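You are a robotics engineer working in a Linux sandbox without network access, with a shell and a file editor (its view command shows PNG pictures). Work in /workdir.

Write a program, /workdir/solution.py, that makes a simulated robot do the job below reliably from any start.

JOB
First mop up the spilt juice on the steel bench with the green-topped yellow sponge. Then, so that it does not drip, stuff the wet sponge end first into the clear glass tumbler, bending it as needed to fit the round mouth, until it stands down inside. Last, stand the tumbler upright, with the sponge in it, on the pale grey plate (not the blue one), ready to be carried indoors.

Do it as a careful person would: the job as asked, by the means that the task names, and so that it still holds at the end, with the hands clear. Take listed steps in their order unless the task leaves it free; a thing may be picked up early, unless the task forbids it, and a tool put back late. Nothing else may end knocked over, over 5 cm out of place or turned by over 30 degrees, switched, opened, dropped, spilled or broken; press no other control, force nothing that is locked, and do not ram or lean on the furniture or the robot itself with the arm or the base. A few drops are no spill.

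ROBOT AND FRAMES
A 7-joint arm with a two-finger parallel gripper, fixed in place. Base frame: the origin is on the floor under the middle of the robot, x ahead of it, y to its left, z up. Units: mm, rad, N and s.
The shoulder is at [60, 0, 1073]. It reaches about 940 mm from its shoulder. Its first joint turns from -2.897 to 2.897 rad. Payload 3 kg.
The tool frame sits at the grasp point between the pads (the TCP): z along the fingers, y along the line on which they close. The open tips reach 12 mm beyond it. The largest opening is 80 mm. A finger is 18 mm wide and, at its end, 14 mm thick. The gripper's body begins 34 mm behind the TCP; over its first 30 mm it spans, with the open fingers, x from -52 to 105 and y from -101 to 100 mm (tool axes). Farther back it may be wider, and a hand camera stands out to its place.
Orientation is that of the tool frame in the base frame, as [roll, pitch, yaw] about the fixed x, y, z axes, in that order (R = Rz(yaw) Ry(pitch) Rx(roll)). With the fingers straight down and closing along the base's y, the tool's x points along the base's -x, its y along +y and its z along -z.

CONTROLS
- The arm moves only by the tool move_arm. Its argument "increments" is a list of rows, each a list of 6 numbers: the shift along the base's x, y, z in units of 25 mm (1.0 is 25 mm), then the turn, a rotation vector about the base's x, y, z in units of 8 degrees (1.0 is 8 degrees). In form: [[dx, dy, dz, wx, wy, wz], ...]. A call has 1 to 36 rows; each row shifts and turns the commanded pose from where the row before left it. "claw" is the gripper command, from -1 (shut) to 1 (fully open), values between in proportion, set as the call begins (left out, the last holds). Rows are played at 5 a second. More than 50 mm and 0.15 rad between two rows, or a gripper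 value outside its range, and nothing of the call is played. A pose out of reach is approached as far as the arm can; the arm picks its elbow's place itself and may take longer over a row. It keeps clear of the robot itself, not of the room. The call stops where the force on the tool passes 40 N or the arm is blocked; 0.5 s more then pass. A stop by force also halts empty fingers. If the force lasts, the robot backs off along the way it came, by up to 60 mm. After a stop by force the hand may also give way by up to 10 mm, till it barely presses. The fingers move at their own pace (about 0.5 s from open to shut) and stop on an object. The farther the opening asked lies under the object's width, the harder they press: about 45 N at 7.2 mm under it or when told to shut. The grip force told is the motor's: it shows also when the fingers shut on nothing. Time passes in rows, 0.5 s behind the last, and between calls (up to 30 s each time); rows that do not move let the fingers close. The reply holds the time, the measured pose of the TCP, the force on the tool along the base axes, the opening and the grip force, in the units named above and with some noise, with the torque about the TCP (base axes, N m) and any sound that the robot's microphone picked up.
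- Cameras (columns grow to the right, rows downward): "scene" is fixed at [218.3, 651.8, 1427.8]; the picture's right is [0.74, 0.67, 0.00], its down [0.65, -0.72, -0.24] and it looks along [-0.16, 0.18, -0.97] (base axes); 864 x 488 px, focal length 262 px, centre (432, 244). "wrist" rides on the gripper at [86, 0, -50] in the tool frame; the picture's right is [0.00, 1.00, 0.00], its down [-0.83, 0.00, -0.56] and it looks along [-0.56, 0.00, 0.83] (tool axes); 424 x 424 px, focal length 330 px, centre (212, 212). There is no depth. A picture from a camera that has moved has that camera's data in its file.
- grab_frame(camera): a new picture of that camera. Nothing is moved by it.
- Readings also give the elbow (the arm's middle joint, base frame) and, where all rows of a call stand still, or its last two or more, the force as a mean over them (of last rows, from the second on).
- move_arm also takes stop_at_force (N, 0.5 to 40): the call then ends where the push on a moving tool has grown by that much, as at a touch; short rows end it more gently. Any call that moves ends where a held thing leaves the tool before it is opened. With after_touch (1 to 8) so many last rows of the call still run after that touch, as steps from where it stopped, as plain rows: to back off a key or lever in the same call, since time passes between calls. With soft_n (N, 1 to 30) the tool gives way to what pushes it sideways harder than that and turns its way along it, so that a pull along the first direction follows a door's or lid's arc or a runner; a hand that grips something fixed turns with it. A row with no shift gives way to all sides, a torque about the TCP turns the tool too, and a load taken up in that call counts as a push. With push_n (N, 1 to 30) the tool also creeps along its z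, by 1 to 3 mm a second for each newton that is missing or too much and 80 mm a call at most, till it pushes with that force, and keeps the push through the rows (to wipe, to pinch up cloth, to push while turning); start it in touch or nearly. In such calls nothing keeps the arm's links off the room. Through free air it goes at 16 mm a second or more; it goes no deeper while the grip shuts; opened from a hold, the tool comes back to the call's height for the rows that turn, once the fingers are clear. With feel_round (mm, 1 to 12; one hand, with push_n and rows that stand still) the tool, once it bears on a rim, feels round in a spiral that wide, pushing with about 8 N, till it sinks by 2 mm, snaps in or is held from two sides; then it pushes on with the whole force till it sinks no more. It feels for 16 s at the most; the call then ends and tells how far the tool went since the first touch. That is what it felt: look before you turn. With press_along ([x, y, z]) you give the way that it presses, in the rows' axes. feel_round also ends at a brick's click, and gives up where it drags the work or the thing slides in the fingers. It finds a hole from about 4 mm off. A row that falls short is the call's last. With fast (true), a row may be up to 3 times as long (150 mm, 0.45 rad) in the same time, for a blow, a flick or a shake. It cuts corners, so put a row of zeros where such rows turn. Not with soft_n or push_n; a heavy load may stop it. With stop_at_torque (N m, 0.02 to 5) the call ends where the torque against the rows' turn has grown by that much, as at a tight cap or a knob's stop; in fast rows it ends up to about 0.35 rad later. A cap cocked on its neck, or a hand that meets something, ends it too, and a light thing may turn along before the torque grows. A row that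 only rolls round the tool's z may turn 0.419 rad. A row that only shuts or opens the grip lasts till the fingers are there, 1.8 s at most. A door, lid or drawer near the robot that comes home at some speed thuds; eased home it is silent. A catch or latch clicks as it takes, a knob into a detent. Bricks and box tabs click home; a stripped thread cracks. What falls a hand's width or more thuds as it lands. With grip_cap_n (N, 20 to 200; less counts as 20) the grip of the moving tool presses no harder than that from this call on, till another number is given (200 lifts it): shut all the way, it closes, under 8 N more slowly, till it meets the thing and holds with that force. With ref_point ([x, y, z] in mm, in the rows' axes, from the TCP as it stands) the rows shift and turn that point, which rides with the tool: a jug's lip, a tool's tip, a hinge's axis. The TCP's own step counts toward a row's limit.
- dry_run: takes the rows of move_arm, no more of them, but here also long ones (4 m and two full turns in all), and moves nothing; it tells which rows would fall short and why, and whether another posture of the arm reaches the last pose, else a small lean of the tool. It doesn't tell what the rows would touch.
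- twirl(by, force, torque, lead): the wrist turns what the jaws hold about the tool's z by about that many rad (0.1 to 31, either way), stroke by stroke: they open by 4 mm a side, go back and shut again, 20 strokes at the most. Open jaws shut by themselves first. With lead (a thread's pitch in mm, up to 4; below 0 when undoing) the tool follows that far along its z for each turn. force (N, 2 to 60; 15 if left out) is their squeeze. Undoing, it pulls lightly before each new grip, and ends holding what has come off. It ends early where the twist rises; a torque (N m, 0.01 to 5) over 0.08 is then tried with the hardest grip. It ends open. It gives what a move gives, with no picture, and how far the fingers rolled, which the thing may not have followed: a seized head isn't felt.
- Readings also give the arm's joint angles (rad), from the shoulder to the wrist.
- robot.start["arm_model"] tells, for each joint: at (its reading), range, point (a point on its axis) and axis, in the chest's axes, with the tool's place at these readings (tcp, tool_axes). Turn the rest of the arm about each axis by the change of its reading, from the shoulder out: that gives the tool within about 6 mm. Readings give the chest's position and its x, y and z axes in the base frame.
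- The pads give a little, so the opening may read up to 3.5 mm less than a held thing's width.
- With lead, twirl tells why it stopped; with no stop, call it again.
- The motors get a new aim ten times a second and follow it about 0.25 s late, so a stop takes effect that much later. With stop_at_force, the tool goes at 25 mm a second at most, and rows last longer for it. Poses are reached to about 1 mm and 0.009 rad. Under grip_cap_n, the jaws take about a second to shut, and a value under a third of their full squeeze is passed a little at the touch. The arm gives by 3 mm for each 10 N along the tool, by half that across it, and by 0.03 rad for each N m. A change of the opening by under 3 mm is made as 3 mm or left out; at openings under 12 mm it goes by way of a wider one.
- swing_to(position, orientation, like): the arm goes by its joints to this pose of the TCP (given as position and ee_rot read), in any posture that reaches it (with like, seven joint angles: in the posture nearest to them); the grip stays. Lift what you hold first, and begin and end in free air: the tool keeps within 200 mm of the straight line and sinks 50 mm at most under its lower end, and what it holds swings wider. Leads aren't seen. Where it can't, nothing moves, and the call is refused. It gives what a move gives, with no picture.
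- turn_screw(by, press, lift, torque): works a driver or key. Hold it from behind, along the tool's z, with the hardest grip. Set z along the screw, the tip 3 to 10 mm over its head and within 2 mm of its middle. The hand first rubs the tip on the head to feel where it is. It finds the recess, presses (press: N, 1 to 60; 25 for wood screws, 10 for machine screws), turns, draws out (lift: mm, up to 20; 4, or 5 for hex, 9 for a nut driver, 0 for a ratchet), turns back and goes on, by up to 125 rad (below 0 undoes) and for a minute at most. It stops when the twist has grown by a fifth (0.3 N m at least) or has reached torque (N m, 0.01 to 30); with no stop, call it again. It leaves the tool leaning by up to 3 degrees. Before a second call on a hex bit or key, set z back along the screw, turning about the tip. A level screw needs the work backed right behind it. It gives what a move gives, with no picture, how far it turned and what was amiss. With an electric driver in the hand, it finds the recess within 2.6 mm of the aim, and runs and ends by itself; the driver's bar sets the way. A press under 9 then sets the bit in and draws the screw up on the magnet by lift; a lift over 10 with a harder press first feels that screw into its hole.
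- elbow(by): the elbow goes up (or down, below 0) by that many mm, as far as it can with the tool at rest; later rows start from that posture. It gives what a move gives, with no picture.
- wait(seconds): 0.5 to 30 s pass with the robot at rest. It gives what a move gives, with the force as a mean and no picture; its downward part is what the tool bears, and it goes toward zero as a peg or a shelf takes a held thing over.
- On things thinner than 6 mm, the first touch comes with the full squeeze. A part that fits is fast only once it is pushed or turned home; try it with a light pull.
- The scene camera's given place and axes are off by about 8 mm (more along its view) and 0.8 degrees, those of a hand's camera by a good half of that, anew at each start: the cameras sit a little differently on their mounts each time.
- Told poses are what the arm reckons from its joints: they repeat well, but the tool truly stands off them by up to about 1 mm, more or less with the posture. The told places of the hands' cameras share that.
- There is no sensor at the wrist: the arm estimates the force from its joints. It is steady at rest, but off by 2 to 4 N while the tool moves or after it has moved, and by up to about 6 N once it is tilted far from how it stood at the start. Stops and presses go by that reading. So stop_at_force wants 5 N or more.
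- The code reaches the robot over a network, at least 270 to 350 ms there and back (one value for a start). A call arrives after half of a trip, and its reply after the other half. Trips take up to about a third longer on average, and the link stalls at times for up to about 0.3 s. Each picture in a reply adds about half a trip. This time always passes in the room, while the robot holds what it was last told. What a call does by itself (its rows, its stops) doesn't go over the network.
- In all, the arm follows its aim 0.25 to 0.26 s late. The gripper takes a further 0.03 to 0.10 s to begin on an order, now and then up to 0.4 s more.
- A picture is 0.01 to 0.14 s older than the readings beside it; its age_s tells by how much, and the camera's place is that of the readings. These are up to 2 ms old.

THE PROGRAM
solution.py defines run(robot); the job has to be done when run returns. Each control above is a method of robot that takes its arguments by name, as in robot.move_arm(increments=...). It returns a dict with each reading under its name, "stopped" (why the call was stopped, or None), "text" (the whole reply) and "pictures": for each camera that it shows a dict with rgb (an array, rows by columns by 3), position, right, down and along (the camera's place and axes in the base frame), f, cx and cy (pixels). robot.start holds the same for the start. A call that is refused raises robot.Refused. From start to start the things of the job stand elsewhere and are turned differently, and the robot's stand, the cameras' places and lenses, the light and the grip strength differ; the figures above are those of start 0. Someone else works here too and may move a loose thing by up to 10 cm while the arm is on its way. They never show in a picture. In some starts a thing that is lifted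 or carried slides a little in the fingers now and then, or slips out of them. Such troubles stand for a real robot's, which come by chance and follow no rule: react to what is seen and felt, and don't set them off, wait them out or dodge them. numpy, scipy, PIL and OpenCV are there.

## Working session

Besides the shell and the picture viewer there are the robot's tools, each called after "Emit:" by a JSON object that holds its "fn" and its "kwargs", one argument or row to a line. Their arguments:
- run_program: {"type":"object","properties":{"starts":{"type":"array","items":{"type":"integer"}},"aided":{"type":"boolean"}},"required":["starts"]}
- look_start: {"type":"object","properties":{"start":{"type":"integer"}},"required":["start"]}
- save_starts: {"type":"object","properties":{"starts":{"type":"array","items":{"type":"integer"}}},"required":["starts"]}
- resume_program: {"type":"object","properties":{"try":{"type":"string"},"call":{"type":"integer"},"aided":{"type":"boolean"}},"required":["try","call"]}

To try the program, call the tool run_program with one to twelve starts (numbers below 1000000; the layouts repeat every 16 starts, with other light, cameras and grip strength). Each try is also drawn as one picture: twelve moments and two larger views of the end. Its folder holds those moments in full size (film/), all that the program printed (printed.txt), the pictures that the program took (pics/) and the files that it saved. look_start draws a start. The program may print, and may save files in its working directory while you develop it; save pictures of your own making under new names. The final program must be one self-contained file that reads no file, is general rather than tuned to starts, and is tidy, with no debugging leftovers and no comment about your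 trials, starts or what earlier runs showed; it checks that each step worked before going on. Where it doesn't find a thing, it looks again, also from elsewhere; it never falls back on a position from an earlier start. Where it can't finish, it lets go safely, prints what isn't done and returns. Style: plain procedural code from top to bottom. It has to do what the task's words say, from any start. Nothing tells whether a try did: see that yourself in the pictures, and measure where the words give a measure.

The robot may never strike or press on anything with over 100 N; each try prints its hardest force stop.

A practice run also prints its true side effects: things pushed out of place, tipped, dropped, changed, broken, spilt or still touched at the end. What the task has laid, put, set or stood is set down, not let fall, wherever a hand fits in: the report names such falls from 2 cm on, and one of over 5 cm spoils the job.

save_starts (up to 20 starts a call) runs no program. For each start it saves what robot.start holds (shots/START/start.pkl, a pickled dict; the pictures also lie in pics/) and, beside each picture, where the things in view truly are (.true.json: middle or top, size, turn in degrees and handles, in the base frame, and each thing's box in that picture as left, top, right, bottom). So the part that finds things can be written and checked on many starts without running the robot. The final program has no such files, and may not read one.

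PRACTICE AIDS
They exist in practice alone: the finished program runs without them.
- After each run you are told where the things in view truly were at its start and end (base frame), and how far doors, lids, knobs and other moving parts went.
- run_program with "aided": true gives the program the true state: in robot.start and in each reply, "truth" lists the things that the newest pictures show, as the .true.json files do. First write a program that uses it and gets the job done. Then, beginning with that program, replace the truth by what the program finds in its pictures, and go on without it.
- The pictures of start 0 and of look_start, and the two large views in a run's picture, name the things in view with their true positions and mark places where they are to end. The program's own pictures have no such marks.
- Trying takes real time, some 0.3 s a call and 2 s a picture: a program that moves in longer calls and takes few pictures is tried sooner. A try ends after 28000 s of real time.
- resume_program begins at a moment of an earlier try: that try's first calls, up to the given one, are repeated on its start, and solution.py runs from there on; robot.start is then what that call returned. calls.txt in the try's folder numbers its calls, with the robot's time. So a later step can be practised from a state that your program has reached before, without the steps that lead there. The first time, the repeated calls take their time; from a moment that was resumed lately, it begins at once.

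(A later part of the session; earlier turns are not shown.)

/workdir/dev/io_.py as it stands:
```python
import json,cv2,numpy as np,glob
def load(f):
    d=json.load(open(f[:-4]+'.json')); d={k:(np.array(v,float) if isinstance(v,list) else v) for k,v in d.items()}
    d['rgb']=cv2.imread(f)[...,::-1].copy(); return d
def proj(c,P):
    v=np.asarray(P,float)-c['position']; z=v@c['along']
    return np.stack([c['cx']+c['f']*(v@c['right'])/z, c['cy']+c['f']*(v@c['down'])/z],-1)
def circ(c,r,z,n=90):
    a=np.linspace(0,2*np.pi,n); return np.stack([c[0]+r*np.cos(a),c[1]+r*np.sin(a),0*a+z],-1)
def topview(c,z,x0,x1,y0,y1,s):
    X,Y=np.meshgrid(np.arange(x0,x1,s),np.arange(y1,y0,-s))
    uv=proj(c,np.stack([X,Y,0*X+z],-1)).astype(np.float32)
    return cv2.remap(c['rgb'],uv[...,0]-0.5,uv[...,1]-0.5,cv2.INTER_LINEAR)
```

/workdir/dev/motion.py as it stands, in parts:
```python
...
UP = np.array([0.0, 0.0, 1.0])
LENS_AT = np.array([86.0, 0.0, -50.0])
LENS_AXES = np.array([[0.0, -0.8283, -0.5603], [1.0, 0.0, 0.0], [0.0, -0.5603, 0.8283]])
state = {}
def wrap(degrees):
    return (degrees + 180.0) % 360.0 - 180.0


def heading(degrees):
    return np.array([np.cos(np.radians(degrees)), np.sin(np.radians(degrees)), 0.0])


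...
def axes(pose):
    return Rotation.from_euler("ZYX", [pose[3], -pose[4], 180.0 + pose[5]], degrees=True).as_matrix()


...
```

View /workdir/pics/m.png

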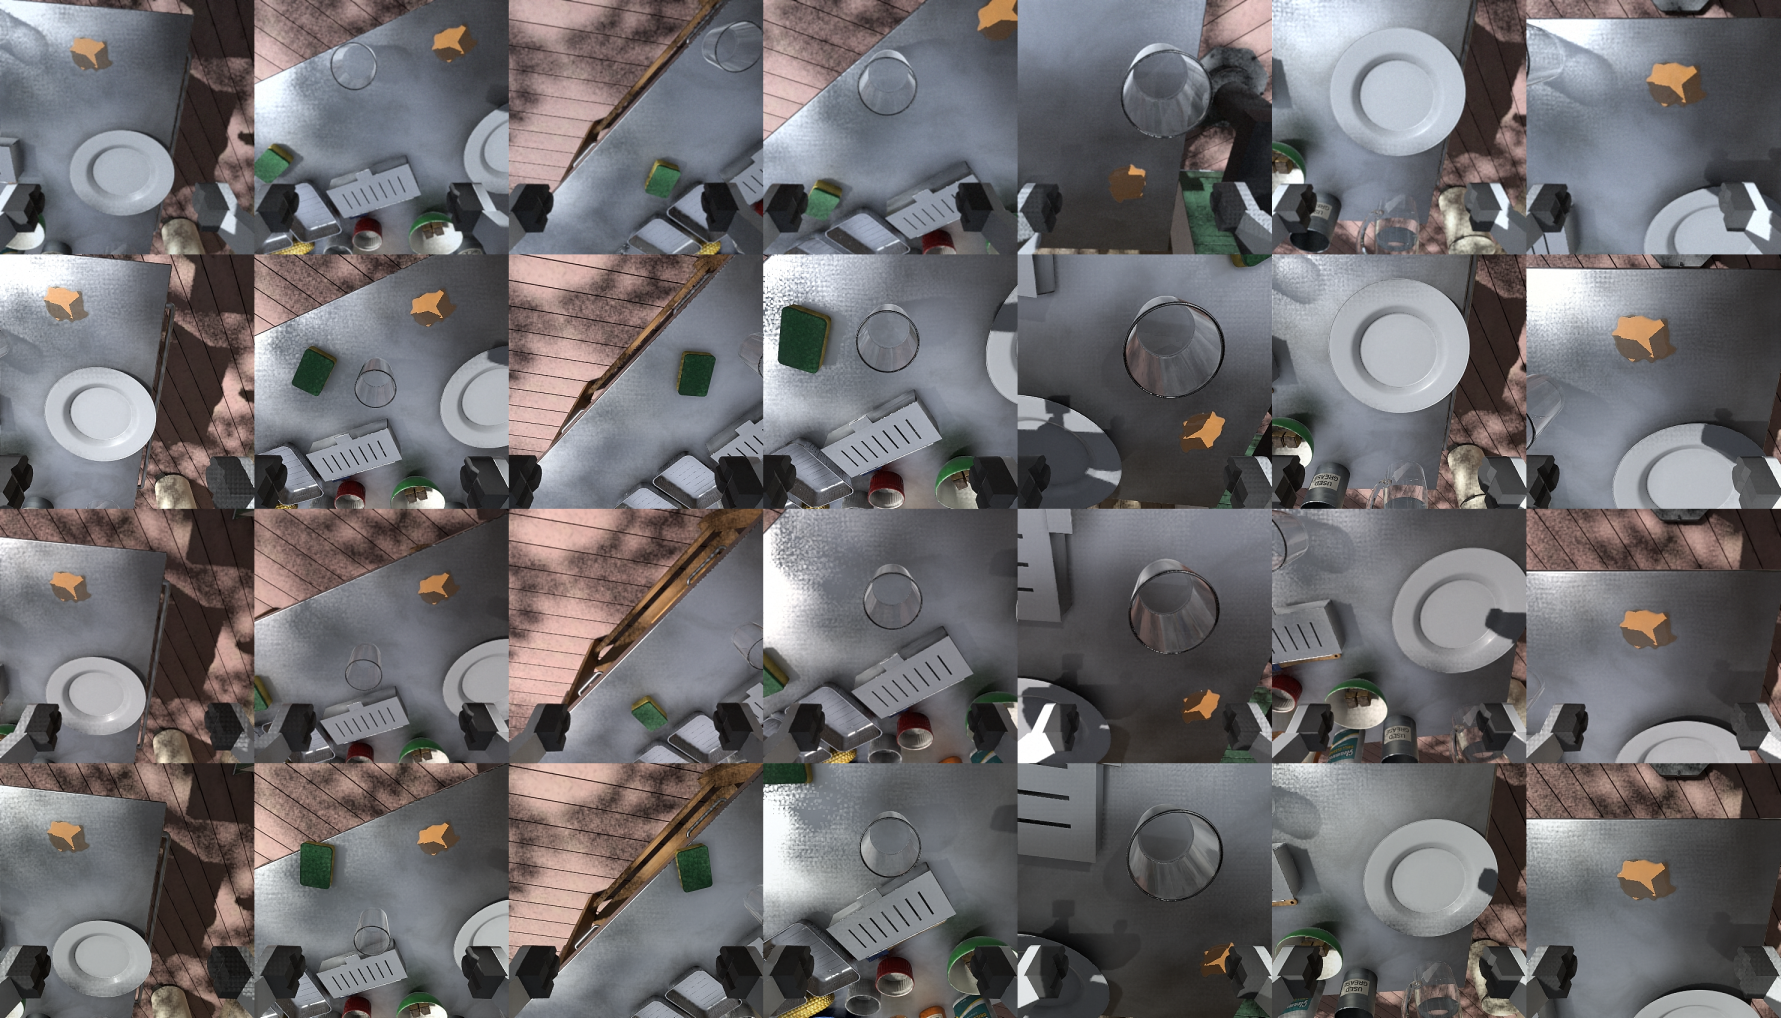

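```bash
cd /workdir; cat > dev/vision.py <<'EOF'


# ---------------------------------------------------------------- pictures

def mounted(view, mount=None):
    """Place and axes (right, down, along) of the wrist camera, corrected for how it sits on its mount."""
    mount = state["mount"] if mount is None else mount
    return view["origin"] + view["frame"] @ mount[:3], view["frame"] @ cv2.Rodrigues(np.radians(mount[3:]))[0]


def to_pixels(view, points, mount=None):
    origin, frame = mounted(view, mount)
    local = (points - origin) @ frame
    return view["centre"] + view["f"] * local[..., :2] / np.maximum(local[..., 2:], 1.0)


def to_plane(view, pixels, point, normal=UP, mount=None):
    """Where the sight lines through the pixels meet a plane."""
    origin, frame = mounted(view, mount)
    pixels = (np.asarray(pixels, float) - view["centre"]) / view["f"]
    sight = np.concatenate([pixels, np.ones_like(pixels[..., :1])], -1) @ frame.T
    return origin + sight * (((point - origin) @ normal) / (sight @ normal))[..., None]


def make_view(picture, opening):
    rgb = picture["rgb"].astype(np.float32)
    rows, columns = np.indices(rgb.shape[:2])
    fingers = (rows > 0.68 * rgb.shape[0]) & (np.abs(columns - picture["cx"]) > 1.65 * opening - 40)
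    soft = cv2.GaussianBlur(rgb, (0, 0), 1.0) + 4
    tint = np.log(soft[..., [0, 2]] / soft[..., [1]])
    steel = ~fingers & (np.abs(tint - [-0.03, 0.08]).max(-1) < 0.16) & (soft.max(-1) < 235) & (soft.min(-1) > 35)
    cast = np.median(tint[steel], axis=0) if steel.mean() > 0.03 else np.array([-0.03, 0.08])
    return dict(
        origin=np.array(picture["position"], float), f=picture["f"], centre=np.array([picture["cx"], picture["cy"]]) - 0.5,
        frame=Rotation.from_matrix(np.array([picture["right"], picture["down"], picture["along"]]).T).as_matrix(),
        rgb=picture["rgb"], free=~fingers, light=np.log(rgb.mean(-1) + 8),
        red=(tint[..., 0] - cast[0]).astype(np.float32), blue=(tint[..., 1] - cast[1]).astype(np.float32))


def sample(view, layer, points):
    """A layer of the picture at points in the room; NaN where the camera does not show them."""
    pixels = to_pixels(view, points).astype(np.float32)
    layer = np.where(view["free"], layer, np.nan).astype(np.float32)
    return cv2.remap(layer, pixels[..., 0], pixels[..., 1], cv2.INTER_LINEAR, borderValue=np.nan)


def grid(centre, half, step, z):
    offsets = np.arange(-half, half + step / 2, step)
    x, y = np.meshgrid(centre[0] + offsets, centre[1] + offsets)
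    return np.stack([x, y, np.full_like(x, z)], -1)


def around(count):
    return np.array([heading(angle) for angle in np.arange(count) * 360.0 / count])


def circle_votes(view, z, radius, near, reach, step, vote):
    """For each centre on a grid, the mean vote of the picture along a circle about it."""
    margin = int(radius / step) + 6
    count = 2 * int(reach / step) + 1
    points = grid(near, (margin + count // 2) * step, step, z)
    light = sample(view, view["light"], points)
    total, seen = np.zeros((count, count)), np.zeros((count, count))
    for way in around(60):
        def at(out, aside=0.0):
            x, y = margin + way[:2] * (radius / step + out) + aside * np.array([-way[1], way[0]])
            return cv2.warpAffine(light, np.array([[1, 0, -x], [0, 1, -y]]), (count, count))
        votes = vote(at)
        total += np.nan_to_num(votes)
        seen += np.isfinite(votes)
    return total / np.maximum(seen, 45), points[margin:-margin, margin:-margin]


def dark_line(at):
    return np.clip(np.minimum(at(-2), at(2)) - at(0), -0.08, 0.08) / 0.08


def find_rim(view, near, reach):
    """The tumbler's rim as a thin dark ring: its centre, how clear it is, and its pixels."""
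    z = state["bench"] + RIM_HEIGHT
    votes, centres = circle_votes(view, z, RIM_RADIUS, near, reach, 1.5, dark_line)
    centre, score = centres[np.unravel_index(votes.argmax(), votes.shape)], votes.max()
    if score < 0.25:
        return None
    ways, radii = around(120), RIM_RADIUS + np.arange(-7, 7.01, 0.25)
    light = sample(view, view["light"], centre + ways[:, None] * radii[:, None])
    depth = np.minimum(light[:, :-24], light[:, 24:]) - light[:, 12:-12]
    depth = ndimage.gaussian_filter1d(np.nan_to_num(depth, nan=-1.0), 1.5, axis=1)
    points = (centre + ways * radii[12:-12][depth.argmax(1), None])[depth.max(1) > 0.03]
    if len(points) < 30:
        return None
    fit = least_squares(lambda c: np.hypot(*(points[:, :2] - c[:2]).T) - c[2], np.r_[centre[:2], RIM_RADIUS],
                        loss="cauchy", f_scale=0.4)
    points = points[np.abs(fit.fun) < 1.2]
    if len(points) < 30:
        return None
    return dict(centre=np.r_[fit.x[:2], z], score=score, pixels=to_pixels(view, points), view=view)


def clean_edge(at):
    across, along = np.abs(at(1) - at(-1)), np.abs(at(0, 1) - at(0, -1))
    return np.clip(across - 2 * along, -0.05, 0.05) / 0.05


def find_plate(view, near, reach):
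    """The round edge of a plate that is pale and has no colour."""
    z = state["bench"] + PLATE_HEIGHT
    votes = []
    for radius in PLATE_RADIUS + np.array([-2.5, 0.0, 2.5]):
        vote, centres = circle_votes(view, z, radius, near, reach, 2.5, clean_edge)
        votes.append(vote)
    votes = np.max(votes, axis=0)
    for _ in range(4):
        best = np.unravel_index(votes.argmax(), votes.shape)
        centre, score = centres[best], votes[best]
        face = centre + around(40)[:, None] * np.array([[90.0], [105.0], [120.0]])
        colour = np.hypot(sample(view, view["red"], face), sample(view, view["blue"], face))
        if score > 0.3 and (colour < 0.2).sum() > 0.85 * np.isfinite(colour).sum() > 0:
            return dict(centre=centre, score=score)
        votes[np.linalg.norm(centres - centre, axis=-1) < 40] = 0
    return None


def sponge_colours(view):
    green = (view["red"] < -0.28) & (view["blue"] < -0.15)
    yellow = (view["blue"] < -0.5) & (view["red"] < 0.27) & ~green
    return green, yellow


def blobs(mask, least):
    count, labels, stats, _ = cv2.connectedComponentsWithStats(mask.astype(np.uint8), connectivity=4)
    return [labels == k for k in range(1, count) if stats[k, cv2.CC_STAT_AREA] >= least]


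def outline(mask):
    contours = cv2.findContours(mask.astype(np.uint8), cv2.RETR_EXTERNAL, cv2.CHAIN_APPROX_NONE)[0]
    return max(contours, key=len)[:, 0].astype(float)
EOF
cat > dev/consts.py <<'EOF'
RIM_HEIGHT = 90.0
RIM_RADIUS = 36.5
PLATE_HEIGHT = 24.0
PLATE_RADIUS = 133.0
EOF
cat > dev/t1.py <<'EOF'
import pickle,glob,time,sys
exec(open('dev/motion.py').read()+open('dev/consts.py').read()+open('dev/vision.py').read())
np.set_printoptions(precision=1, suppress=True, linewidth=200)
state.update(mount=np.zeros(6), bench=860.0)
def runs(): 
    for f in sorted(glob.glob('runs/00[78]_start*/data.pkl'),key=lambda f:int(f.split('start')[1].split('/')[0])):
        D=pickle.load(open(f,'rb')); T={}
        for d in D: T.update({t['name']:t for t in d['truth']}); d['view']=make_view(d['cam'],80)
        yield f.split('/')[1],D,T
if __name__=='__main__':
  for n,D,T in runs():
    g=np.array(T['tumbler']['centre'][:2]); p=np.array(T['serving plate']['centre'][:2])
    o=[];o2=[];t0=time.time()
    for d in D:
        v=d['view']; mid=to_plane(v,[212,190],np.array([0,0,900.]))
        r=find_rim(v,mid,380); q=find_plate(v,mid,380)
        o.append('-' if r is None else '%.2f/%.0f'%(r['score'],np.linalg.norm(r['centre'][:2]-g)))
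        o2.append('-' if q is None else '%.2f/%.0f'%(q['score'],np.linalg.norm(q['centre'][:2]-p)))
    print(n[4:],' '.join(o),' | ',' '.join(o2),'%.1f'%(time.time()-t0))
EOF
python3 dev/t1.py
```

```text
start0 - 0.40/3 - 0.68/4 0.54/5 - - 0.64/3 - - -  |  0.98/6 0.36/13 - - - 0.31/405 - - - 0.92/1 0.31/15 5.3
start1 - 0.37/4 0.41/7 - - - 0.61/6 - -  |  0.79/5 0.66/14 - - - 0.42/4 - 0.83/4 0.33/18 4.3
start2 - - 0.31/5 0.29/254 - - - - 0.35/3 - -  |  0.92/5 0.50/4 0.34/530 - - - 0.41/2 - - 0.77/2 0.49/12 5.2
start3 - 0.32/273 - - - - - - - - -  |  0.87/5 - - - - - - - - 0.83/3 - 5.4
start4 - - - - - - - - 0.30/4 - -  |  0.75/4 0.42/8 0.31/577 0.35/6 - - 0.38/9 0.38/5 - 0.80/1 0.42/2 5.0
start5 - - - - - - 0.26/463 - -  |  0.98/7 0.35/5 - - - 0.36/10 - 0.80/4 0.35/1 4.0
start6 - - - - - - - - 0.33/5 - -  |  1.00/4 0.38/8 0.37/581 0.31/768 - - - - - 0.96/4 0.38/24 4.8
start7 - 0.32/428 0.48/8 - 0.29/99 - - - - - 0.47/5  |  1.00/7 0.40/9 - 0.31/9 - - - - 0.33/660 0.96/9 0.38/12 4.8
start24 - 0.34/281 0.56/5 - 0.70/5 0.41/6 0.31/6 0.82/6 - 0.41/8 -  |  0.96/5 0.31/16 - - - - 0.31/9 - - 0.92/3 0.33/9 4.9
start25 - 0.32/256 - 0.29/265 - - - - - - -  |  0.96/1 0.55/6 - 0.38/6 0.33/7 - 0.68/4 0.49/6 - 0.79/1 0.31/11 4.7
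start26 - - 0.33/15 - - - - - 0.39/503 - -  |  0.97/10 0.36/9 - - - - - - - 0.92/12 0.38/4 4.8
start27 - - - - - - - - 0.38/6 - -  |  1.00/9 - - - - - - 0.33/467 - 0.98/10 - 4.8
start28 0.28/330 0.30/255 - 0.27/261 - - - - - - -  |  0.92/5 - - - - - - - - 0.81/4 - 4.8
start29 - 0.27/444 0.36/8 - - - - 0.38/153 0.33/7 - 0.33/10  |  0.67/12 0.36/5 - - - - - - - 0.66/7 0.36/11 4.7
start30 - - - - 0.64/7 0.59/6 - - 0.38/8 - -  |  0.98/6 - - - - - - - - 0.96/9 - 4.9
start31 - - - - - - - - - - -  |  0.84/11 - - - - - - - - 0.88/9 0.31/6 5.8
```

```bash
cd /workdir; cat > dev/t2.py <<'EOF'
exec(open('dev/t1.py').read().split("if __name__")[0])
rows=[]
for n,D,T in runs():
    if n[4:] not in('start3','start4','start28','start31'): continue
    g=np.array(T['tumbler']['centre'][:2]); ims=[]
    for d in [D[1]]+[d for d in D if d['tag']=='rim']:
        P=grid(g,55,0.5,950.); v=d['view']
        px=to_pixels(v,P).astype(np.float32)
        im=cv2.remap(v['rgb'],px[...,0],px[...,1],cv2.INTER_CUBIC)
        cv2.circle(im,(110,110),73,(255,0,0),1) if 0 else [cv2.circle(im,tuple((110+73*w[:2]).round().astype(int)),1,(255,0,0),-1) for w in around(12)]
        ims.append(im)
    rows.append(np.hstack(ims))
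cv2.imwrite('pics/m.png',np.vstack(rows)[...,::-1])
EOF
python3 dev/t2.py
```

```text
(no output)
```

View /workdir/pics/m.png

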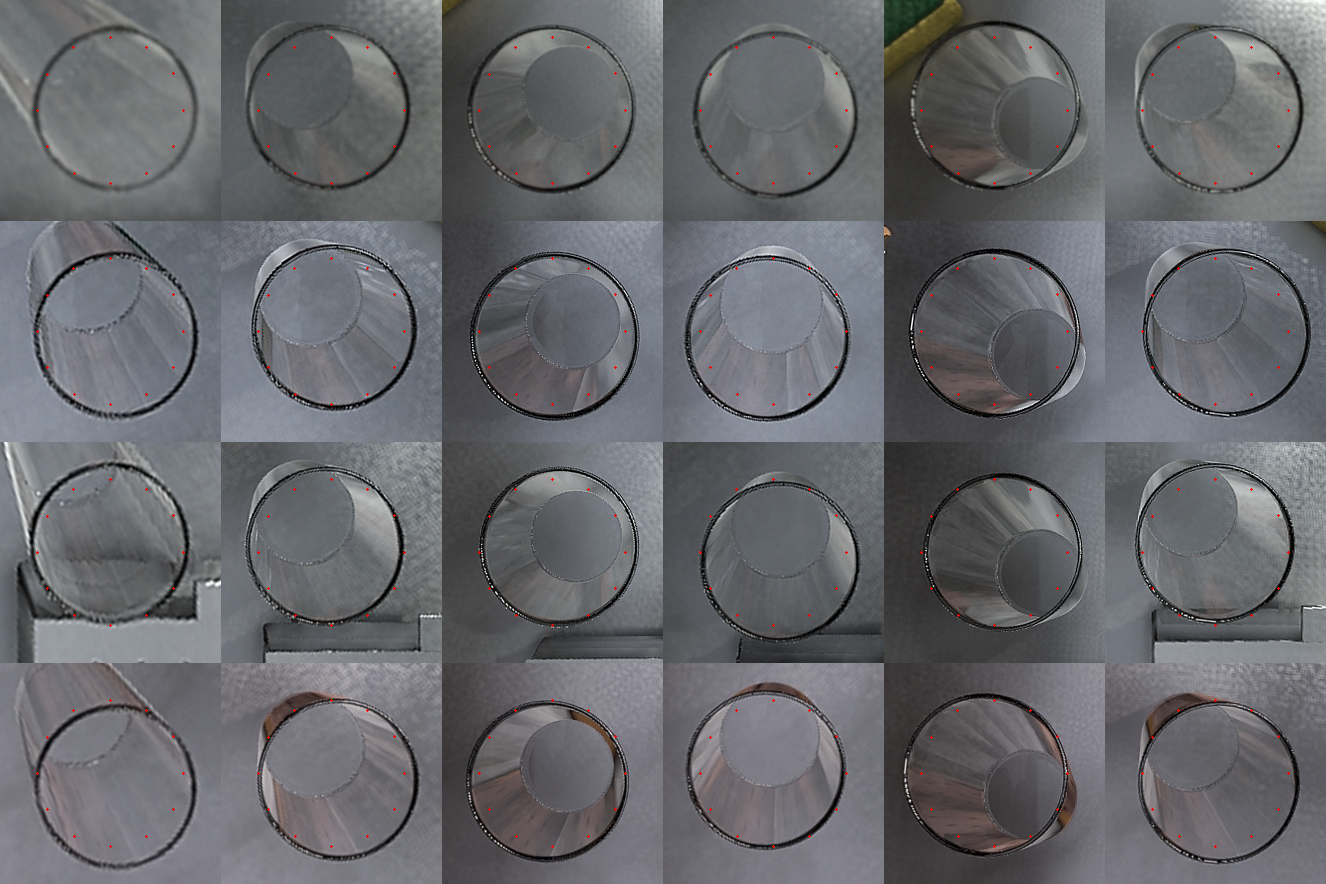

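```bash
cd /workdir; python3 - <<'EOF'
s=open('dev/vision.py').read()
a=s.index('def circle_votes'); b=s.index('def clean_edge')
s=s[:a]+'''def circle_votes(view, z, radii, near, reach, step, vote):
    """For each centre on a grid, the best mean vote of the picture along circles about it."""
    margin = int(max(radii) / step) + 6
    count = 2 * int(reach / step) + 1
    points = grid(near, (margin + count // 2) * step, step, z)
    pixels_per_step = step * view["f"] / np.linalg.norm(np.r_[near[:2], z] - view["origin"])
    light = sample(view, cv2.GaussianBlur(view["light"], (0, 0), 0.5 * pixels_per_step), points)
    best = np.zeros((count, count))
    for radius in radii:
        total, seen = np.zeros((count, count), np.float32), np.zeros((count, count), np.float32)
        for way in around(60):
            def at(out, aside=0.0):
                x, y = margin + way[:2] * (radius / step + out) + aside * np.array([-way[1], way[0]])
                return cv2.warpAffine(light, np.array([[1, 0, -x], [0, 1, -y]]), (count, count))
            votes = vote(at)
            shown = np.isfinite(votes)
            total += np.where(shown, votes, 0)
            seen += shown
        best = np.maximum(best, total / np.maximum(seen, 45))
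    return best, points[margin:-margin, margin:-margin]


def dark_line(at):
    return np.clip(np.minimum(at(-2.5), at(2.5)) - at(0), -0.05, 0.08) / 0.08


def find_rim(view, near, reach):
    """The tumbler's rim as a thin dark ring: its centre, how clear it is, and its pixels."""
    z = state["bench"] + RIM_HEIGHT
    votes, centres = circle_votes(view, z, RIM_RADIUS + np.array([-2, -0.7, 0.7, 2]), near, reach, 1.5, dark_line)
    centre, score = centres[np.unravel_index(votes.argmax(), votes.shape)], votes.max()
    if score < 0.25:
        return None
    ways, radii = around(120), RIM_RADIUS + np.arange(-8, 8.01, 0.25)
    light = sample(view, view["light"], centre + ways[:, None] * radii[:, None])
    light = ndimage.gaussian_filter(light, (0.7, 3), mode=("wrap", "nearest"), truncate=2)
    depth = np.nan_to_num(np.minimum(light[:, :-28], light[:, 28:]) - light[:, 14:-14], nan=-1.0)
    points = (centre + ways * radii[14:-14][depth.argmax(1), None])[depth.max(1) > 0.03]
    if len(points) < 30:
        return None
    fit = least_squares(lambda c: np.hypot(*(points[:, :2] - c[:2]).T) - c[2], np.r_[centre[:2], RIM_RADIUS],
                        loss="cauchy", f_scale=0.4)
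    points = points[np.abs(fit.fun) < 1.2]
    if len(points) < 30:
        return None
    return dict(centre=np.r_[fit.x[:2], z], radius=fit.x[2], score=score, pixels=to_pixels(view, points), view=view)


def calibrate(rims):
    """How the camera sits on its mount, from several views of the rim: mount, rim centre, misfit."""
    def misfit(x):
        return [np.hypot(*(to_plane(rim["view"], rim["pixels"], x[6:9], mount=x[:6]) - x[6:9])[:, :2].T) - x[9]
                for rim in rims]

    guess = np.r_[np.zeros(6), rims[0]["centre"], RIM_RADIUS]
    spread = np.r_[4, 4, 4, 0.4, 0.4, 0.4, 100, 100, 10, 2]
    fit = least_squares(lambda x: np.r_[np.concatenate(misfit(x)) / 2.0, (x - guess) / spread], guess, x_scale=spread)
    return fit.x, max(np.sqrt(np.mean(part ** 2)) for part in misfit(fit.x))


'''+s[b:]
a=s.index('    votes = []\n    for radius in PLATE'); b=s.index('    for _ in range(4):')
s=s[:a]+'''    votes, centres = circle_votes(view, z, PLATE_RADIUS + np.array([-2.5, 0.0, 2.5]), near, reach, 2.5, clean_edge)
'''+s[b:]
open('dev/vision.py','w').write(s)
EOF
sed -i 's/RIM_RADIUS = 36.5/RIM_RADIUS = 39.0/; s/RIM_HEIGHT = 90.0/RIM_HEIGHT = 91.0/' dev/consts.py
cat > dev/t3.py <<'EOF'
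exec(open('dev/t1.py').read().split("if __name__")[0])
for n,D,T in runs():
    g=np.array(T['tumbler']['centre'][:2]); o=[]; rims=[]; t0=time.time()
    for d in D[:8]:
        v=d['view']
        if d['tag']=='survey': r=find_rim(v,to_plane(v,[212,170],np.array([0,0,900.])),300)
        elif d['tag']=='rim': r=find_rim(v,g,120); rims+=[r] if r else []
        else: continue
        o.append('-' if r is None else '%.2f/%.0f'%(r['score'],np.linalg.norm(r['centre'][:2]-g)))
    x,m=calibrate(rims)
    print(n[4:],' '.join(o),'|',x[:6],x[6:8]-g,x[8:],'%.2f'%m,'%.1f'%(time.time()-t0))
EOF
python3 dev/t3.py
```

```text
start0 - 0.81/3 0.90/7 0.99/4 0.65/5 0.94/5 0.32/5 0.96/3 | [ 4.5  4.1 -4.1  0.2 -0.2  0.3] [-0.3  0.6] [951.1  38.3] 1.48 1.3
start1 - 0.77/5 0.62/8 0.97/3 1.00/5 0.80/4 | [ 4.7  0.1  0.9 -0.  -0.1 -0. ] [-0.9 -0.9] [950.9  38.3] 0.46 1.1
start2 - 0.85/5 0.71/4 0.71/5 1.00/5 0.75/4 0.82/4 0.92/6 | [ 6.5 -1.9  2.3 -0.1 -0.5 -0.5] [ 0.5 -0.6] [952.5  37.8] 0.46 1.2
start3 - 0.97/2 0.68/5 1.00/3 0.84/1 0.99/2 0.75/2 0.97/2 | [-0.  -1.8  8.1 -0.5 -0.1 -0.1] [ 0.1 -0.7] [951.1  38.7] 0.44 1.2
start4 - 0.97/3 0.30/259 1.00/3 1.00/3 1.00/4 1.00/1 1.00/5 | [ 4.   0.4  9.8  0.3 -0.3 -0.3] [-0.3 -0.6] [950.8  38.5] 0.44 1.2
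start5 0.28/287 0.86/6 0.28/538 0.95/5 1.00/6 0.86/6 | [ 0.4 -3.8 -1.7  0.3 -0.4 -0.1] [-0.1 -0.3] [951.8  38.4] 0.52 1.1
start6 - 0.91/5 0.96/6 0.97/5 0.87/4 1.00/3 0.69/4 1.00/4 | [ 4.2 -2.  -2.1 -0.3  0.  -0.3] [ 0.  -0.5] [951.   38.6] 0.56 1.3
start7 - 0.92/6 0.49/8 0.91/5 0.76/5 0.97/4 0.58/6 0.91/4 | [ 0.6 -2.9 -1.7  0.3  0.1 -0.3] [-0.5 -0. ] [952.2  38.6] 0.51 1.2
start24 0.26/300 0.96/3 0.54/6 0.98/5 0.89/5 1.00/7 0.84/6 1.00/6 | [-2.8 -3.8 -8.  -0.1  0.   0.2] [-0.6 -0.4] [950.8  38.5] 0.44 1.2
start25 0.30/389 0.60/2 - 0.86/2 0.85/2 0.86/1 0.71/3 0.85/2 | [-1.6  2.2  1.6  0.2  0.3  0.2] [ 0.1 -0.3] [949.2  38.5] 0.46 1.2
start26 - 1.00/8 0.67/14 0.88/8 0.96/7 0.87/7 0.71/8 0.97/7 | [-4.3 -2.3  0.   0.2 -0.4 -0.6] [-0.4 -0.1] [953.1  38.3] 0.68 1.2
start27 0.28/349 1.00/7 1.00/8 0.95/6 0.93/6 0.99/5 0.65/6 0.90/6 | [-5.2  1.1  0.7  0.  -0.2  0.4] [-0.1  0. ] [951.7  38.1] 0.54 1.3
start28 0.37/331 0.86/5 - 1.00/5 1.00/5 1.00/5 1.00/5 1.00/5 | [-1.2  4.8 -0.  -0.1  0.2 -0.1] [-0.3  0.1] [951.8  38.5] 0.42 1.3
start29 - 1.00/4 0.62/8 1.00/3 0.73/4 1.00/4 0.43/5 1.00/4 | [ 0.8 -3.4  8.7  0.4 -0.3 -0.4] [ 0.1 -0.7] [951.1  38.5] 0.90 1.3
start30 - 0.82/5 - 0.57/7 0.75/7 0.68/6 0.65/8 0.68/5 | [ 4.  -3.4 -4.9  0.3  0.2 -0.5] [-0.5  0. ] [951.7  37.8] 0.76 1.2
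start31 - 1.00/6 0.35/483 0.98/4 0.92/4 1.00/5 0.75/5 0.98/4 | [ 2.5 -3.5  1.2  0.2 -0.2 -0.3] [-0.2 -0.1] [949.8  38.7] 0.53 1.3
```

```bash
cd /workdir; sed -i 's/RIM_RADIUS = 39.0/RIM_RADIUS = 38.4/' dev/consts.py; cat >> dev/consts.py <<'EOF'
SPONGE = np.array([96.0, 66.0, 32.0])
GREEN_LAYER = 7.0
EOF
cat >> dev/vision.py <<'EOF'


def cut_off(view, mask):
    """Whether a patch runs out of the picture or behind a finger."""
    shown = cv2.erode(view["free"].astype(np.uint8), np.ones((5, 5)), borderValue=0)
    return bool((mask & (shown == 0)).any())


def block(centre, az, length, width, low, high):
    """Points on the outline of an upright block with rounded corners."""
    ways = around(24)
    ring = np.sign(ways + [1e-6, 1e-6, 0]) * [length / 2 - 6, width / 2 - 6, 0] + 6 * ways
    ring = ring @ axes([0, 0, 0, az, 0, 180]).T + [centre[0], centre[1], 0]
    return np.vstack([ring + low * UP, ring + high * UP])


def fit_block(view, mask, length, width, low, high):
    """Fits the block's silhouette to a patch: centre, heading of its length, misfit in mm."""
    ways, edge = around(32)[:, :2], outline(mask)
    extent = (edge @ ways.T).max(0) + 0.4
    points = to_plane(view, edge, UP * (low + high) / 2)
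    scale = np.linalg.norm(points.mean(0) - view["origin"]) / view["f"]
    (x, y), _, angle = cv2.minAreaRect(points[:, :2].astype(np.float32))
    fits = [least_squares(
        lambda p: scale * ((to_pixels(view, block(p, p[2], length, width, low, high)) @ ways.T).max(0) - extent),
        [x, y, az], diff_step=1e-4, max_nfev=15) for az in (angle + 360, angle + 450)]
    fit = min(fits, key=lambda fit: fit.cost)
    return fit.x[:2], fit.x[2] % 180, float(np.sqrt(np.mean(fit.fun ** 2)))


def find_sponge(view, near=None, reach=np.inf):
    """The sponge as it lies: green side up or, after a fall, on another side."""
    green, yellow = sponge_colours(view)
    bench, (length, width, thickness) = state["bench"], SPONGE
    both = cv2.morphologyEx((green | yellow).astype(np.uint8), cv2.MORPH_CLOSE, np.ones((3, 3))) > 0
    found = []
    for mask in blobs(both, 250):
        middle = to_plane(view, outline(mask).mean(0), UP * (bench + thickness))
        if near is not None and np.linalg.norm(middle[:2] - near[:2]) > reach:
            continue
        tops = blobs(mask & green, 0.35 * mask.sum())
        tries = [(top, length, width, thickness - GREEN_LAYER, thickness, 0.0) for top in tops]
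        if near is not None:
            tries += [(mask, a, b, 0, c, 1.0) for a, b, c in
                      ((length, width, thickness), (length, thickness, width), (width, thickness, length))]
        for patch, a, b, low, high, doubt in tries:
            centre, az, misfit = fit_block(view, patch, a, b, bench + low, bench + high)
            found.append(dict(centre=np.r_[centre, bench + high / 2], az=az, size=np.array([a, b, high]),
                              misfit=misfit + doubt, whole=not cut_off(view, patch)))
    found = [sponge for sponge in found if sponge["misfit"] < (5 if sponge["whole"] else 12)]
    return min(found, key=lambda sponge: sponge["misfit"], default=None)


def juice_map(view, near, reach):
    """How orange the bench top looks about a point, on a grid of 1 mm."""
    points = grid(near, reach, 1.0, state["bench"])
    green, yellow = sponge_colours(view)
    sponge = cv2.dilate(cv2.morphologyEx(green.astype(np.uint8), cv2.MORPH_OPEN, np.ones((5, 5))), np.ones((9, 9)))
    return sample(view, np.where(sponge, np.nan, view["red"] - view["blue"]), points), points


def find_spill(view, near, reach):
    """A flat orange patch with bare steel all round it."""
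    orange, points = juice_map(view, near, reach)
    red, blue = sample(view, view["red"], points), sample(view, view["blue"], points)
    light = sample(view, cv2.GaussianBlur(view["light"], (0, 0), 2.0), points)
    rough = np.hypot(*np.gradient(light)) > 0.03
    found = []
    for mask in blobs(cv2.morphologyEx((orange > 0.2).astype(np.uint8), cv2.MORPH_OPEN, np.ones((3, 3))), 600):
        away = cv2.distanceTransform((~mask).astype(np.uint8), cv2.DIST_L2, 3)
        ring = (away > 8) & (away < 28)
        steel = ((np.hypot(red, blue) < 0.13) & ~rough)[ring].mean()
        hue = np.median(red[mask] / orange[mask])
        plump = cv2.distanceTransform(mask.astype(np.uint8), cv2.DIST_L2, 3).max()
        if mask.sum() < 25000 and plump > 12 and 0.25 < hue < 0.62 and steel > 0.6:
            found.append(dict(centre=points[mask].mean(0), points=points[mask], score=steel, hue=hue))
    return max(found, key=lambda spill: spill["score"], default=None)
EOF
cat > dev/t4.py <<'EOF'
exec(open('dev/t1.py').read().split("if __name__")[0])
for n,D,T in runs():
    g=np.array(T['tumbler']['centre'][:2]); c=np.array(T['sponge']['centre']); o=[]; o2=[]; t0=time.time()
    C = np.array(T["sponge"]["corners"])[:, :2]; e = max([C[1] - C[0], C[2] - C[1]], key=np.linalg.norm); a=np.degrees(np.arctan2(e[1],e[0]))
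    state['mount']=np.zeros(6)
    for d in D[:3]:
        v=d['view']; s=find_sponge(v); o.append('-' if s is None else '%.1f%s/%.0f'%(s['misfit'],'' if s['whole'] else 'p',np.linalg.norm(s['centre']-c)))
        s=find_spill(v,to_plane(v,[212,170],UP*860),380); o2.append('-' if s is None else '%.2f/%.2f/%d/%.0f,%.0f'%(s['score'],s['hue'],len(s['points']),*s['centre'][:2]))
    x,m=calibrate([find_rim(d['view'],g,30) for d in D if d['tag']=='rim']); state['mount']=x[:6]
    s=find_sponge(D[-3]['view'],c,150); v=D[-1]['view']
    sp=find_spill(v,np.array([130,520,860]),200); o2.append('%.2f/%d/%.0f,%.0f'%(sp['score'],len(sp['points']),*sp['centre'][:2]))
    q=find_plate(D[-2]['view'],np.array(T['serving plate']['centre']),100)
    print(n[9:],' '.join(o),'|',s['centre']-c,'%.1f'%(wrap(2*(s['az']-a))/2),'%.1f'%s['misfit'],'|',' '.join(o2),'|',q['centre'][:2]-T['serving plate']['centre'][:2],'%.2f'%q['score'],'%.1f'%(time.time()-t0))
EOF
python3 dev/t4.py
```

```text
0 - 8.4p/9 4.6/5 | [0.4 2.4 0. ] 0.9 3.0 | 1.00/0.46/3942/95,478 1.00/0.45/4465/96,474 - 1.00/4398/91,479 | [-2.5  2.5] 0.91 0.5
1 - 10.2p/509 4.0/6 | [-0.4 -0.1  0. ] 1.5 3.3 | 1.00/0.44/3358/198,526 1.00/0.47/3478/194,522 - 1.00/3241/191,526 | [-2.5 -5. ] 0.88 0.5
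2 - 3.7p/4 2.8p/5 | [1.1 0.7 0. ] -0.5 2.5 | 1.00/0.45/4077/146,478 1.00/0.47/4501/144,478 - 1.00/4247/143,478 | [0.  2.5] 0.91 0.5
3 - 2.5/2 8.6p/2 | [0.9 0.9 0. ] -0.5 2.9 | 1.00/0.45/4312/146,524 1.00/0.46/4661/138,526 - 1.00/4264/143,528 | [2.5 0. ] 0.95 0.5
4 - 2.2/5 1.8/3 | [0.3 1.  0. ] 1.1 2.7 | 1.00/0.45/4210/146,477 1.00/0.47/4660/140,479 - 1.00/4271/142,478 | [-2.5  0. ] 0.95 0.5
5 - 4.4p/6 4.1p/7 | [1.1 0.3 0. ] 0.7 3.0 | 1.00/0.45/4221/142,583 1.00/0.46/4496/143,584 - 1.00/4173/143,578 | [0. 0.] 0.93 0.5
6 - 4.8/4 4.3/6 | [1.2 0.6 0. ] -0.7 3.3 | 1.00/0.45/4076/97,479 1.00/0.45/4571/97,478 - 1.00/4422/92,479 | [0. 5.] 0.98 0.6
7 - 3.4/7 4.3/9 | [1.2 2.1 0. ] -0.9 2.9 | 0.99/0.46/3431/143,533 1.00/0.48/3692/144,535 - 1.00/3450/140,528 | [0. 0.] 0.97 0.5
24 - 9.6p/509 - | [0.3 0.3 0. ] -0.6 3.0 | 1.00/0.45/4027/139,532 1.00/0.46/4323/143,531 - 1.00/4210/142,528 | [0. 0.] 0.94 0.5
25 - 3.2/1 4.1/3 | [0.2 0.7 0. ] -0.9 3.2 | 1.00/0.45/4124/145,528 1.00/0.46/4393/143,526 - 1.00/4157/143,527 | [0. 0.] 0.93 0.5
26 - 3.9p/8 3.1p/13 | [1.5 1.5 0. ] 0.1 2.3 | 1.00/0.45/4205/135,532 1.00/0.46/4581/135,538 - 1.00/4300/143,530 | [0. 5.] 0.96 0.5
27 - 8.0p/10 3.3p/9 | [0.6 1.5 0. ] -0.7 2.6 | 0.64/0.38/2404/141,570 1.00/0.46/4366/135,580 - 1.00/3964/142,578 | [-2.5  0. ] 0.98 0.6
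28 - 3.4/4 3.4/3 | [1.1 1.7 0. ] -0.5 2.5 | 1.00/0.44/4168/143,524 1.00/0.46/4431/141,525 - 1.00/4295/143,530 | [0. 5.] 0.90 0.5
29 - 2.7/7 2.4/10 | [1.  0.3 0. ] 0.1 3.1 | 1.00/0.46/4335/94,532 1.00/0.45/4833/90,535 - 1.00/4360/92,528 | [0.  2.5] 0.90 0.5
30 - 4.4/7 4.6/7 | [0.4 1.1 0. ] 0.7 3.4 | 1.00/0.47/4014/96,534 1.00/0.46/4509/99,532 - 1.00/4290/92,528 | [0. 0.] 0.97 0.5
31 - 4.3p/7 3.3p/11 | [0.8 1.5 0. ] 1.0 2.7 | 1.00/0.44/3440/141,584 1.00/0.47/3785/140,585 - 1.00/3352/139,578 | [-5.   2.5] 0.99 0.5
```

```bash
cd /workdir; cat > dev/t5.py <<'EOF'
exec(open('dev/t1.py').read().split("if __name__")[0])
ims=[]
for n,D,T in runs():
    g=np.array(T['tumbler']['centre'][:2]); c=np.array(T['sponge']['centre'])
    C = np.array(T["sponge"]["corners"])[:, :2]; e = max([C[1] - C[0], C[2] - C[1]], key=np.linalg.norm); a=np.degrees(np.arctan2(e[1],e[0]))
    state['mount']=np.zeros(6)
    x,m=calibrate([find_rim(d['view'],g,30) for d in D if d['tag']=='rim']); state['mount']=x[:6]
    if n[9:] not in ('0','3','6','24','27','30'): continue
    v=D[-3]['view']; px=to_pixels(v,c).astype(int); gr,ye=sponge_colours(v)
    im=cv2.resize(np.clip(v['rgb']*1.5,0,255).astype(np.uint8),None,fx=3,fy=3,interpolation=cv2.INTER_NEAREST)
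    for p in to_pixels(v,block(c,a,96,66,885,892)): cv2.circle(im,tuple((p*3+1).round().astype(int)),1,(255,0,0),-1)
    mk=cv2.resize(np.dstack([ye,gr|ye,0*gr]).astype(np.uint8)*200,None,fx=3,fy=3,interpolation=cv2.INTER_NEAREST)
    sl=np.s_[(px[1]-70)*3:(px[1]+70)*3,(px[0]-70)*3:(px[0]+70)*3]
    ims.append(cv2.resize(np.vstack([im[sl],mk[sl]]),None,fx=0.62,fy=0.62,interpolation=cv2.INTER_AREA))
    ins=blobs(gr,500); ins=[b for b in ins if b[px[1],px[0]]][0]; er=cv2.erode(ins.astype(np.uint8),np.ones((9,9)))>0
    print(n,np.percentile(v['red'][er],[2,50,98]).round(2).tolist(),np.percentile(v['blue'][er],[2,50,98]).round(2).tolist())
cv2.imwrite('pics/m.png',np.hstack(ims)[...,::-1])
EOF
python3 dev/t5.py
```

```text
007_start0 [-0.57, -0.49, -0.41] [-0.47, -0.42, -0.37]
007_start3 [-0.57, -0.5, -0.41] [-0.46, -0.42, -0.36]
007_start6 [-0.54, -0.48, -0.4] [-0.45, -0.42, -0.37]
008_start24 [-0.59, -0.49, -0.4] [-0.46, -0.41, -0.36]
008_start27 [-0.56, -0.49, -0.41] [-0.46, -0.42, -0.38]
008_start30 [-0.61, -0.52, -0.42] [-0.46, -0.4, -0.35]
```

View /workdir/pics/m.png

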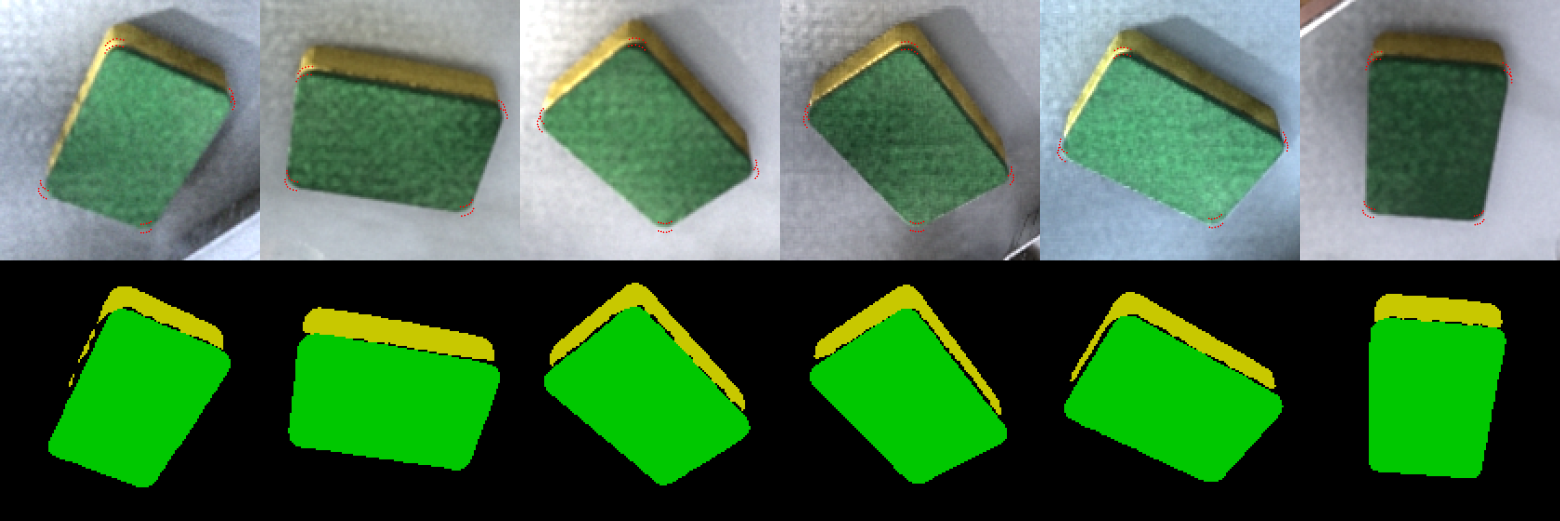

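```bash
cd /workdir; cat > dev/t5.py <<'EOF'
exec(open('dev/t1.py').read().split("if __name__")[0])
obs=[]; ways=around(32)[:,:2]
for n,D,T in runs():
    g=np.array(T['tumbler']['centre'][:2]); c=np.array(T['sponge']['centre'])
    C = np.array(T["sponge"]["corners"])[:, :2]; e = max([C[1] - C[0], C[2] - C[1]], key=np.linalg.norm); a=np.degrees(np.arctan2(e[1],e[0]))
    state['mount']=np.zeros(6)
    x,m=calibrate([find_rim(d['view'],g,30) for d in D if d['tag']=='rim']); state['mount']=x[:6]
    for d in D:
        v=d['view']; px=to_pixels(v,c+[0,0,15]).astype(int)
        if px.min()<0 or px.max()>423: continue
        b=[b for b in blobs(sponge_colours(v)[0],500) if b[px[1],px[0]] and not cut_off(v,b)]
        if b: obs.append((v,x[:6],c,a,(outline(b[0])@ways.T).max(0)+0.4,np.linalg.norm(c-v['origin'])/330))
def blk(c,az,L,W,lo,hi,r):
    w=around(24); ring=np.sign(w+[1e-6,1e-6,0])*[L/2-r,W/2-r,0]+r*w
    ring=ring@axes([0,0,0,az,0,180]).T+[c[0],c[1],0]; return np.vstack([ring+lo*UP,ring+hi*UP])
f=lambda p:np.concatenate([s*((to_pixels(v,blk(c,a,*p),m)@ways.T).max(0)-e) for v,m,c,a,e,s in obs])
r=least_squares(f,[92,62,884,891,6],loss='soft_l1'); print(len(obs),r.x,np.sqrt(np.mean(r.fun**2)))
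EOF
python3 dev/t5.py
```

```text
46 [ 92.4  62.6 886.7 889.6   7.5] 1.5717149593005613
```

```bash
cd /workdir; sed -i 's/SPONGE = .*/SPONGE = np.array([92.5, 62.5, 30.0])/; s/GREEN_LAYER = .*/GREEN_LAYER = 4.0/' dev/consts.py; cat >> dev/consts.py <<'EOF'
GRIP_HEIGHT = 21.0
END_TILT = 40.0
EOF
sed -i 's/\[length \/ 2 - 6, width \/ 2 - 6, 0\] + 6 \* ways/[length \/ 2 - 7, width \/ 2 - 7, 0] + 7 * ways/' dev/vision.py
cat >> dev/vision.py <<'EOF'


def sponge_in_hand(view):
    """The free end of the sponge held by its other end: tip and direction in tool axes, or None."""
    tool, tcp = axes(state["pose"]), state["pose"][:3]
    patches = blobs(cv2.morphologyEx(sponge_colours(view)[0].astype(np.uint8), cv2.MORPH_OPEN, np.ones((7, 7))), 8000)
    if not patches:
        return None
    edge = outline(max(patches, key=np.sum))
    edge = edge[(edge[:, 1] < edge[:, 1].min() + 120) & (edge[:, 1] > 1)]

    def face(pitch, turn):
        return Rotation.from_euler("YZ", [pitch, turn], degrees=True).as_matrix() * [1, -1, -1]

    def misfit(x):
        frame = tool @ face(x[0], -x[1])
        anchor = tcp + (SPONGE[2] - GRIP_HEIGHT) * frame[:, 2]
        flat = (to_plane(view, edge, anchor, frame[:, 2]) - anchor) @ frame
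        beyond = np.stack([flat[:, 0] - x[2], np.abs(flat[:, 1] - x[3]) - SPONGE[1] / 2], -1) + 7
        return np.linalg.norm(np.maximum(beyond, 0), axis=1) + np.minimum(beyond.max(1), 0) - 7

    if len(edge) < 200:
        return None
    fit = least_squares(misfit, [-END_TILT, 0.0, 78.0, 0.0], loss="soft_l1", f_scale=0.3)
    frame = face(fit.x[0], -fit.x[1])
    tip = frame @ [fit.x[2], fit.x[3], SPONGE[2] / 2 + 1 - GRIP_HEIGHT]
    return dict(tip=tip, along=frame[:, 0], reach=fit.x[2], droop=-fit.x[0] - END_TILT, skew=fit.x[1],
                misfit=float(np.sqrt(np.mean(fit.fun ** 2))), side=fit.x[3])
EOF
cat > dev/t6.py <<'EOF'
exec(open('dev/t1.py').read().split("if __name__")[0])
import sys; sys.path.insert(0,'dev')
from io_ import load
g=np.array([283,487.])
rims=[find_rim(make_view(load(f'runs/002_start13/pics/{n}_wrist.png'),80),g,30) for n in ('003','007','009','016')]
x,m=calibrate([r for r in rims if r]); print(x,m,[r and round(r['score'],2) for r in rims]); state['mount']=x[:6]
for f in sorted(glob.glob('runs/003_start13/pics/*wrist.png'))[-6:]+sorted(glob.glob('runs/005_start13/pics/*wrist.png'))[:9]:
    v=make_view(load(f),45); R=v['frame']@LENS_AXES.T; e=Rotation.from_matrix(R).as_euler('ZYX',degrees=True)
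    state['pose']=np.r_[v['origin']-R@LENS_AT,e[0],-e[1],wrap(e[2]-180)]
    h=sponge_in_hand(v); r=find_rim(v,g,30)
    print(f[5:8],f[-13:-10],state['pose'],h and ('tip',state['pose'][:3]+R@h['tip'],R@h['along']*57.3,np.array([h[k] for k in('reach','droop','skew','side')]),round(h['misfit'],2)),r and (r['centre'][:2],round(r['radius'],1),round(r['score'],2)))
EOF
python3 dev/t6.py | sed 's/array//g; s/np.float64//g; s/np.float32//g'
```

```text
[ -0.3   0.3  -8.7   0.4   0.4  -0.5 282.5 485.9 951.9  38.6] 0.5487535025932859 [(1.0), (0.95), (0.47), (0.96)]
003 008 [ 481.7  537.1  879.  -177.2   39.7   -0. ] ('tip', ([403.9, 535.1, 879. ]), ([-57.1,  -1.9,   3.7]), ([77.7, -4. , -0.8, -0.7]), 0.17) None
003 011 [ 481.7  537.1  879.1 -177.2   39.7   -0. ] ('tip', ([403.7, 534.9, 879. ]), ([-57.2,  -1.9,   3.6]), ([77.9, -3.9, -0.8, -0.5]), 0.17) None
003 013 [ 481.4  536.7  879.  -177.2   39.7   -0. ] ('tip', ([402.7, 534.5, 879.5]), ([-57.1,  -1.9,   4. ]), ([78.6, -4.3, -0.8, -0.4]), 0.17) None
003 016 [ 481.4  536.7  879.1 -177.2   39.7   -0. ] ('tip', ([402.5, 534.4, 879.4]), ([-57.1,  -1.8,   3.9]), ([78.8, -4.1, -1. , -0.2]), 0.16) None
003 018 [ 480.7  537.7  908.6 -177.2   39.7   -0. ] ('tip', ([401.6, 535.4, 906.8]), ([-57.2,  -1.8,   2.3]), ([78.9, -2.6, -1. , -0.2]), 0.13) None
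003 024 [ 129.9  540.1 1019.2 -177.3   39.6   -0.1] ('tip', ([  50.9,  537.9, 1017.3]), ([-57.2,  -1.7,   2.2]), ([78.9, -2.6, -0.9, -0.3]), 0.11) None
005 032 [ 280.5  487.3 1069.9 -177.3  -47.3   -0. ] ('tip', ([276.5, 488.5, 991.1]), ([ -6.5,   0.8, -56.9]), ([78.7, -3.8, -1.1,  0.1]), 2.29) (([284.7, 488.4]), (37.9), (0.67))
005 036 [ 281.3  486.8 1039.5 -177.3  -47.3   -0. ] ('tip', ([277.3, 488. , 960.7]), ([ -6.5,   0.7, -56.9]), ([78.8, -3.7, -1. , -0. ]), 2.29) (([282.3, 487.5]), (38.7), (0.31))
005 040 [ 281.   487.1 1030.  -178.3  -46.9   -0.6] ('tip', ([276.7, 489. , 951.2]), ([ -6.7,   1.3, -56.9]), ([78.8, -3.6, -1.1,  0. ]), 2.01) (([283.1, 487.8]), (39.0), (0.26))
005 043 [ 281.9  487.  1019.3 -177.   -46.9    0.4] ('tip', ([277.4, 488.4, 941.1]), ([ -7. ,   2.2, -56.8]), ([78.2, -3.8, -2.8,  1.8]), 2.43) None
005 047 [ 281.4  487.6 1009.7 -177.9  -47.3   -0.1] ('tip', ([279.9, 487.9, 942.7]), ([ -5.5,  -0. , -57. ]), ([66.8, -2.9, -0.2, -0.1]), 2.13) None
005 051 [ 281.3  487.1  995.3 -177.2  -47.1    0.2] ('tip', ([284.8, 488.1, 945.9]), ([ -1.6,   0. , -57.3]), ([49.3,  1.3, -0.2, -0.7]), 1.26) None
005 054 [ 281.5  487.5  979.2 -177.2  -47.     0.2] ('tip', ([338.6, 489.8, 925.4]), ([ 39.2,   0.8, -41.8]), ([78.3, 46.1,  0.8, -1.1]), 12.32) None
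005 058 [ 281.1  486.4  967.8 -177.6  -47.5   -0.3] ('tip', ([270.3, 480.8, 890.1]), ([-11.7,   1.4, -56.1]), ([78. , -9.2, -1.8,  7.8]), 17.55) None
005 060 [ 281.1  486.4  967.8 -177.6  -47.5   -0.3] ('tip', ([269.5, 485. , 890.5]), ([-12.1,  -1.9, -56. ]), ([78. , -9.7,  1.6, -1. ]), 14.91) None
```

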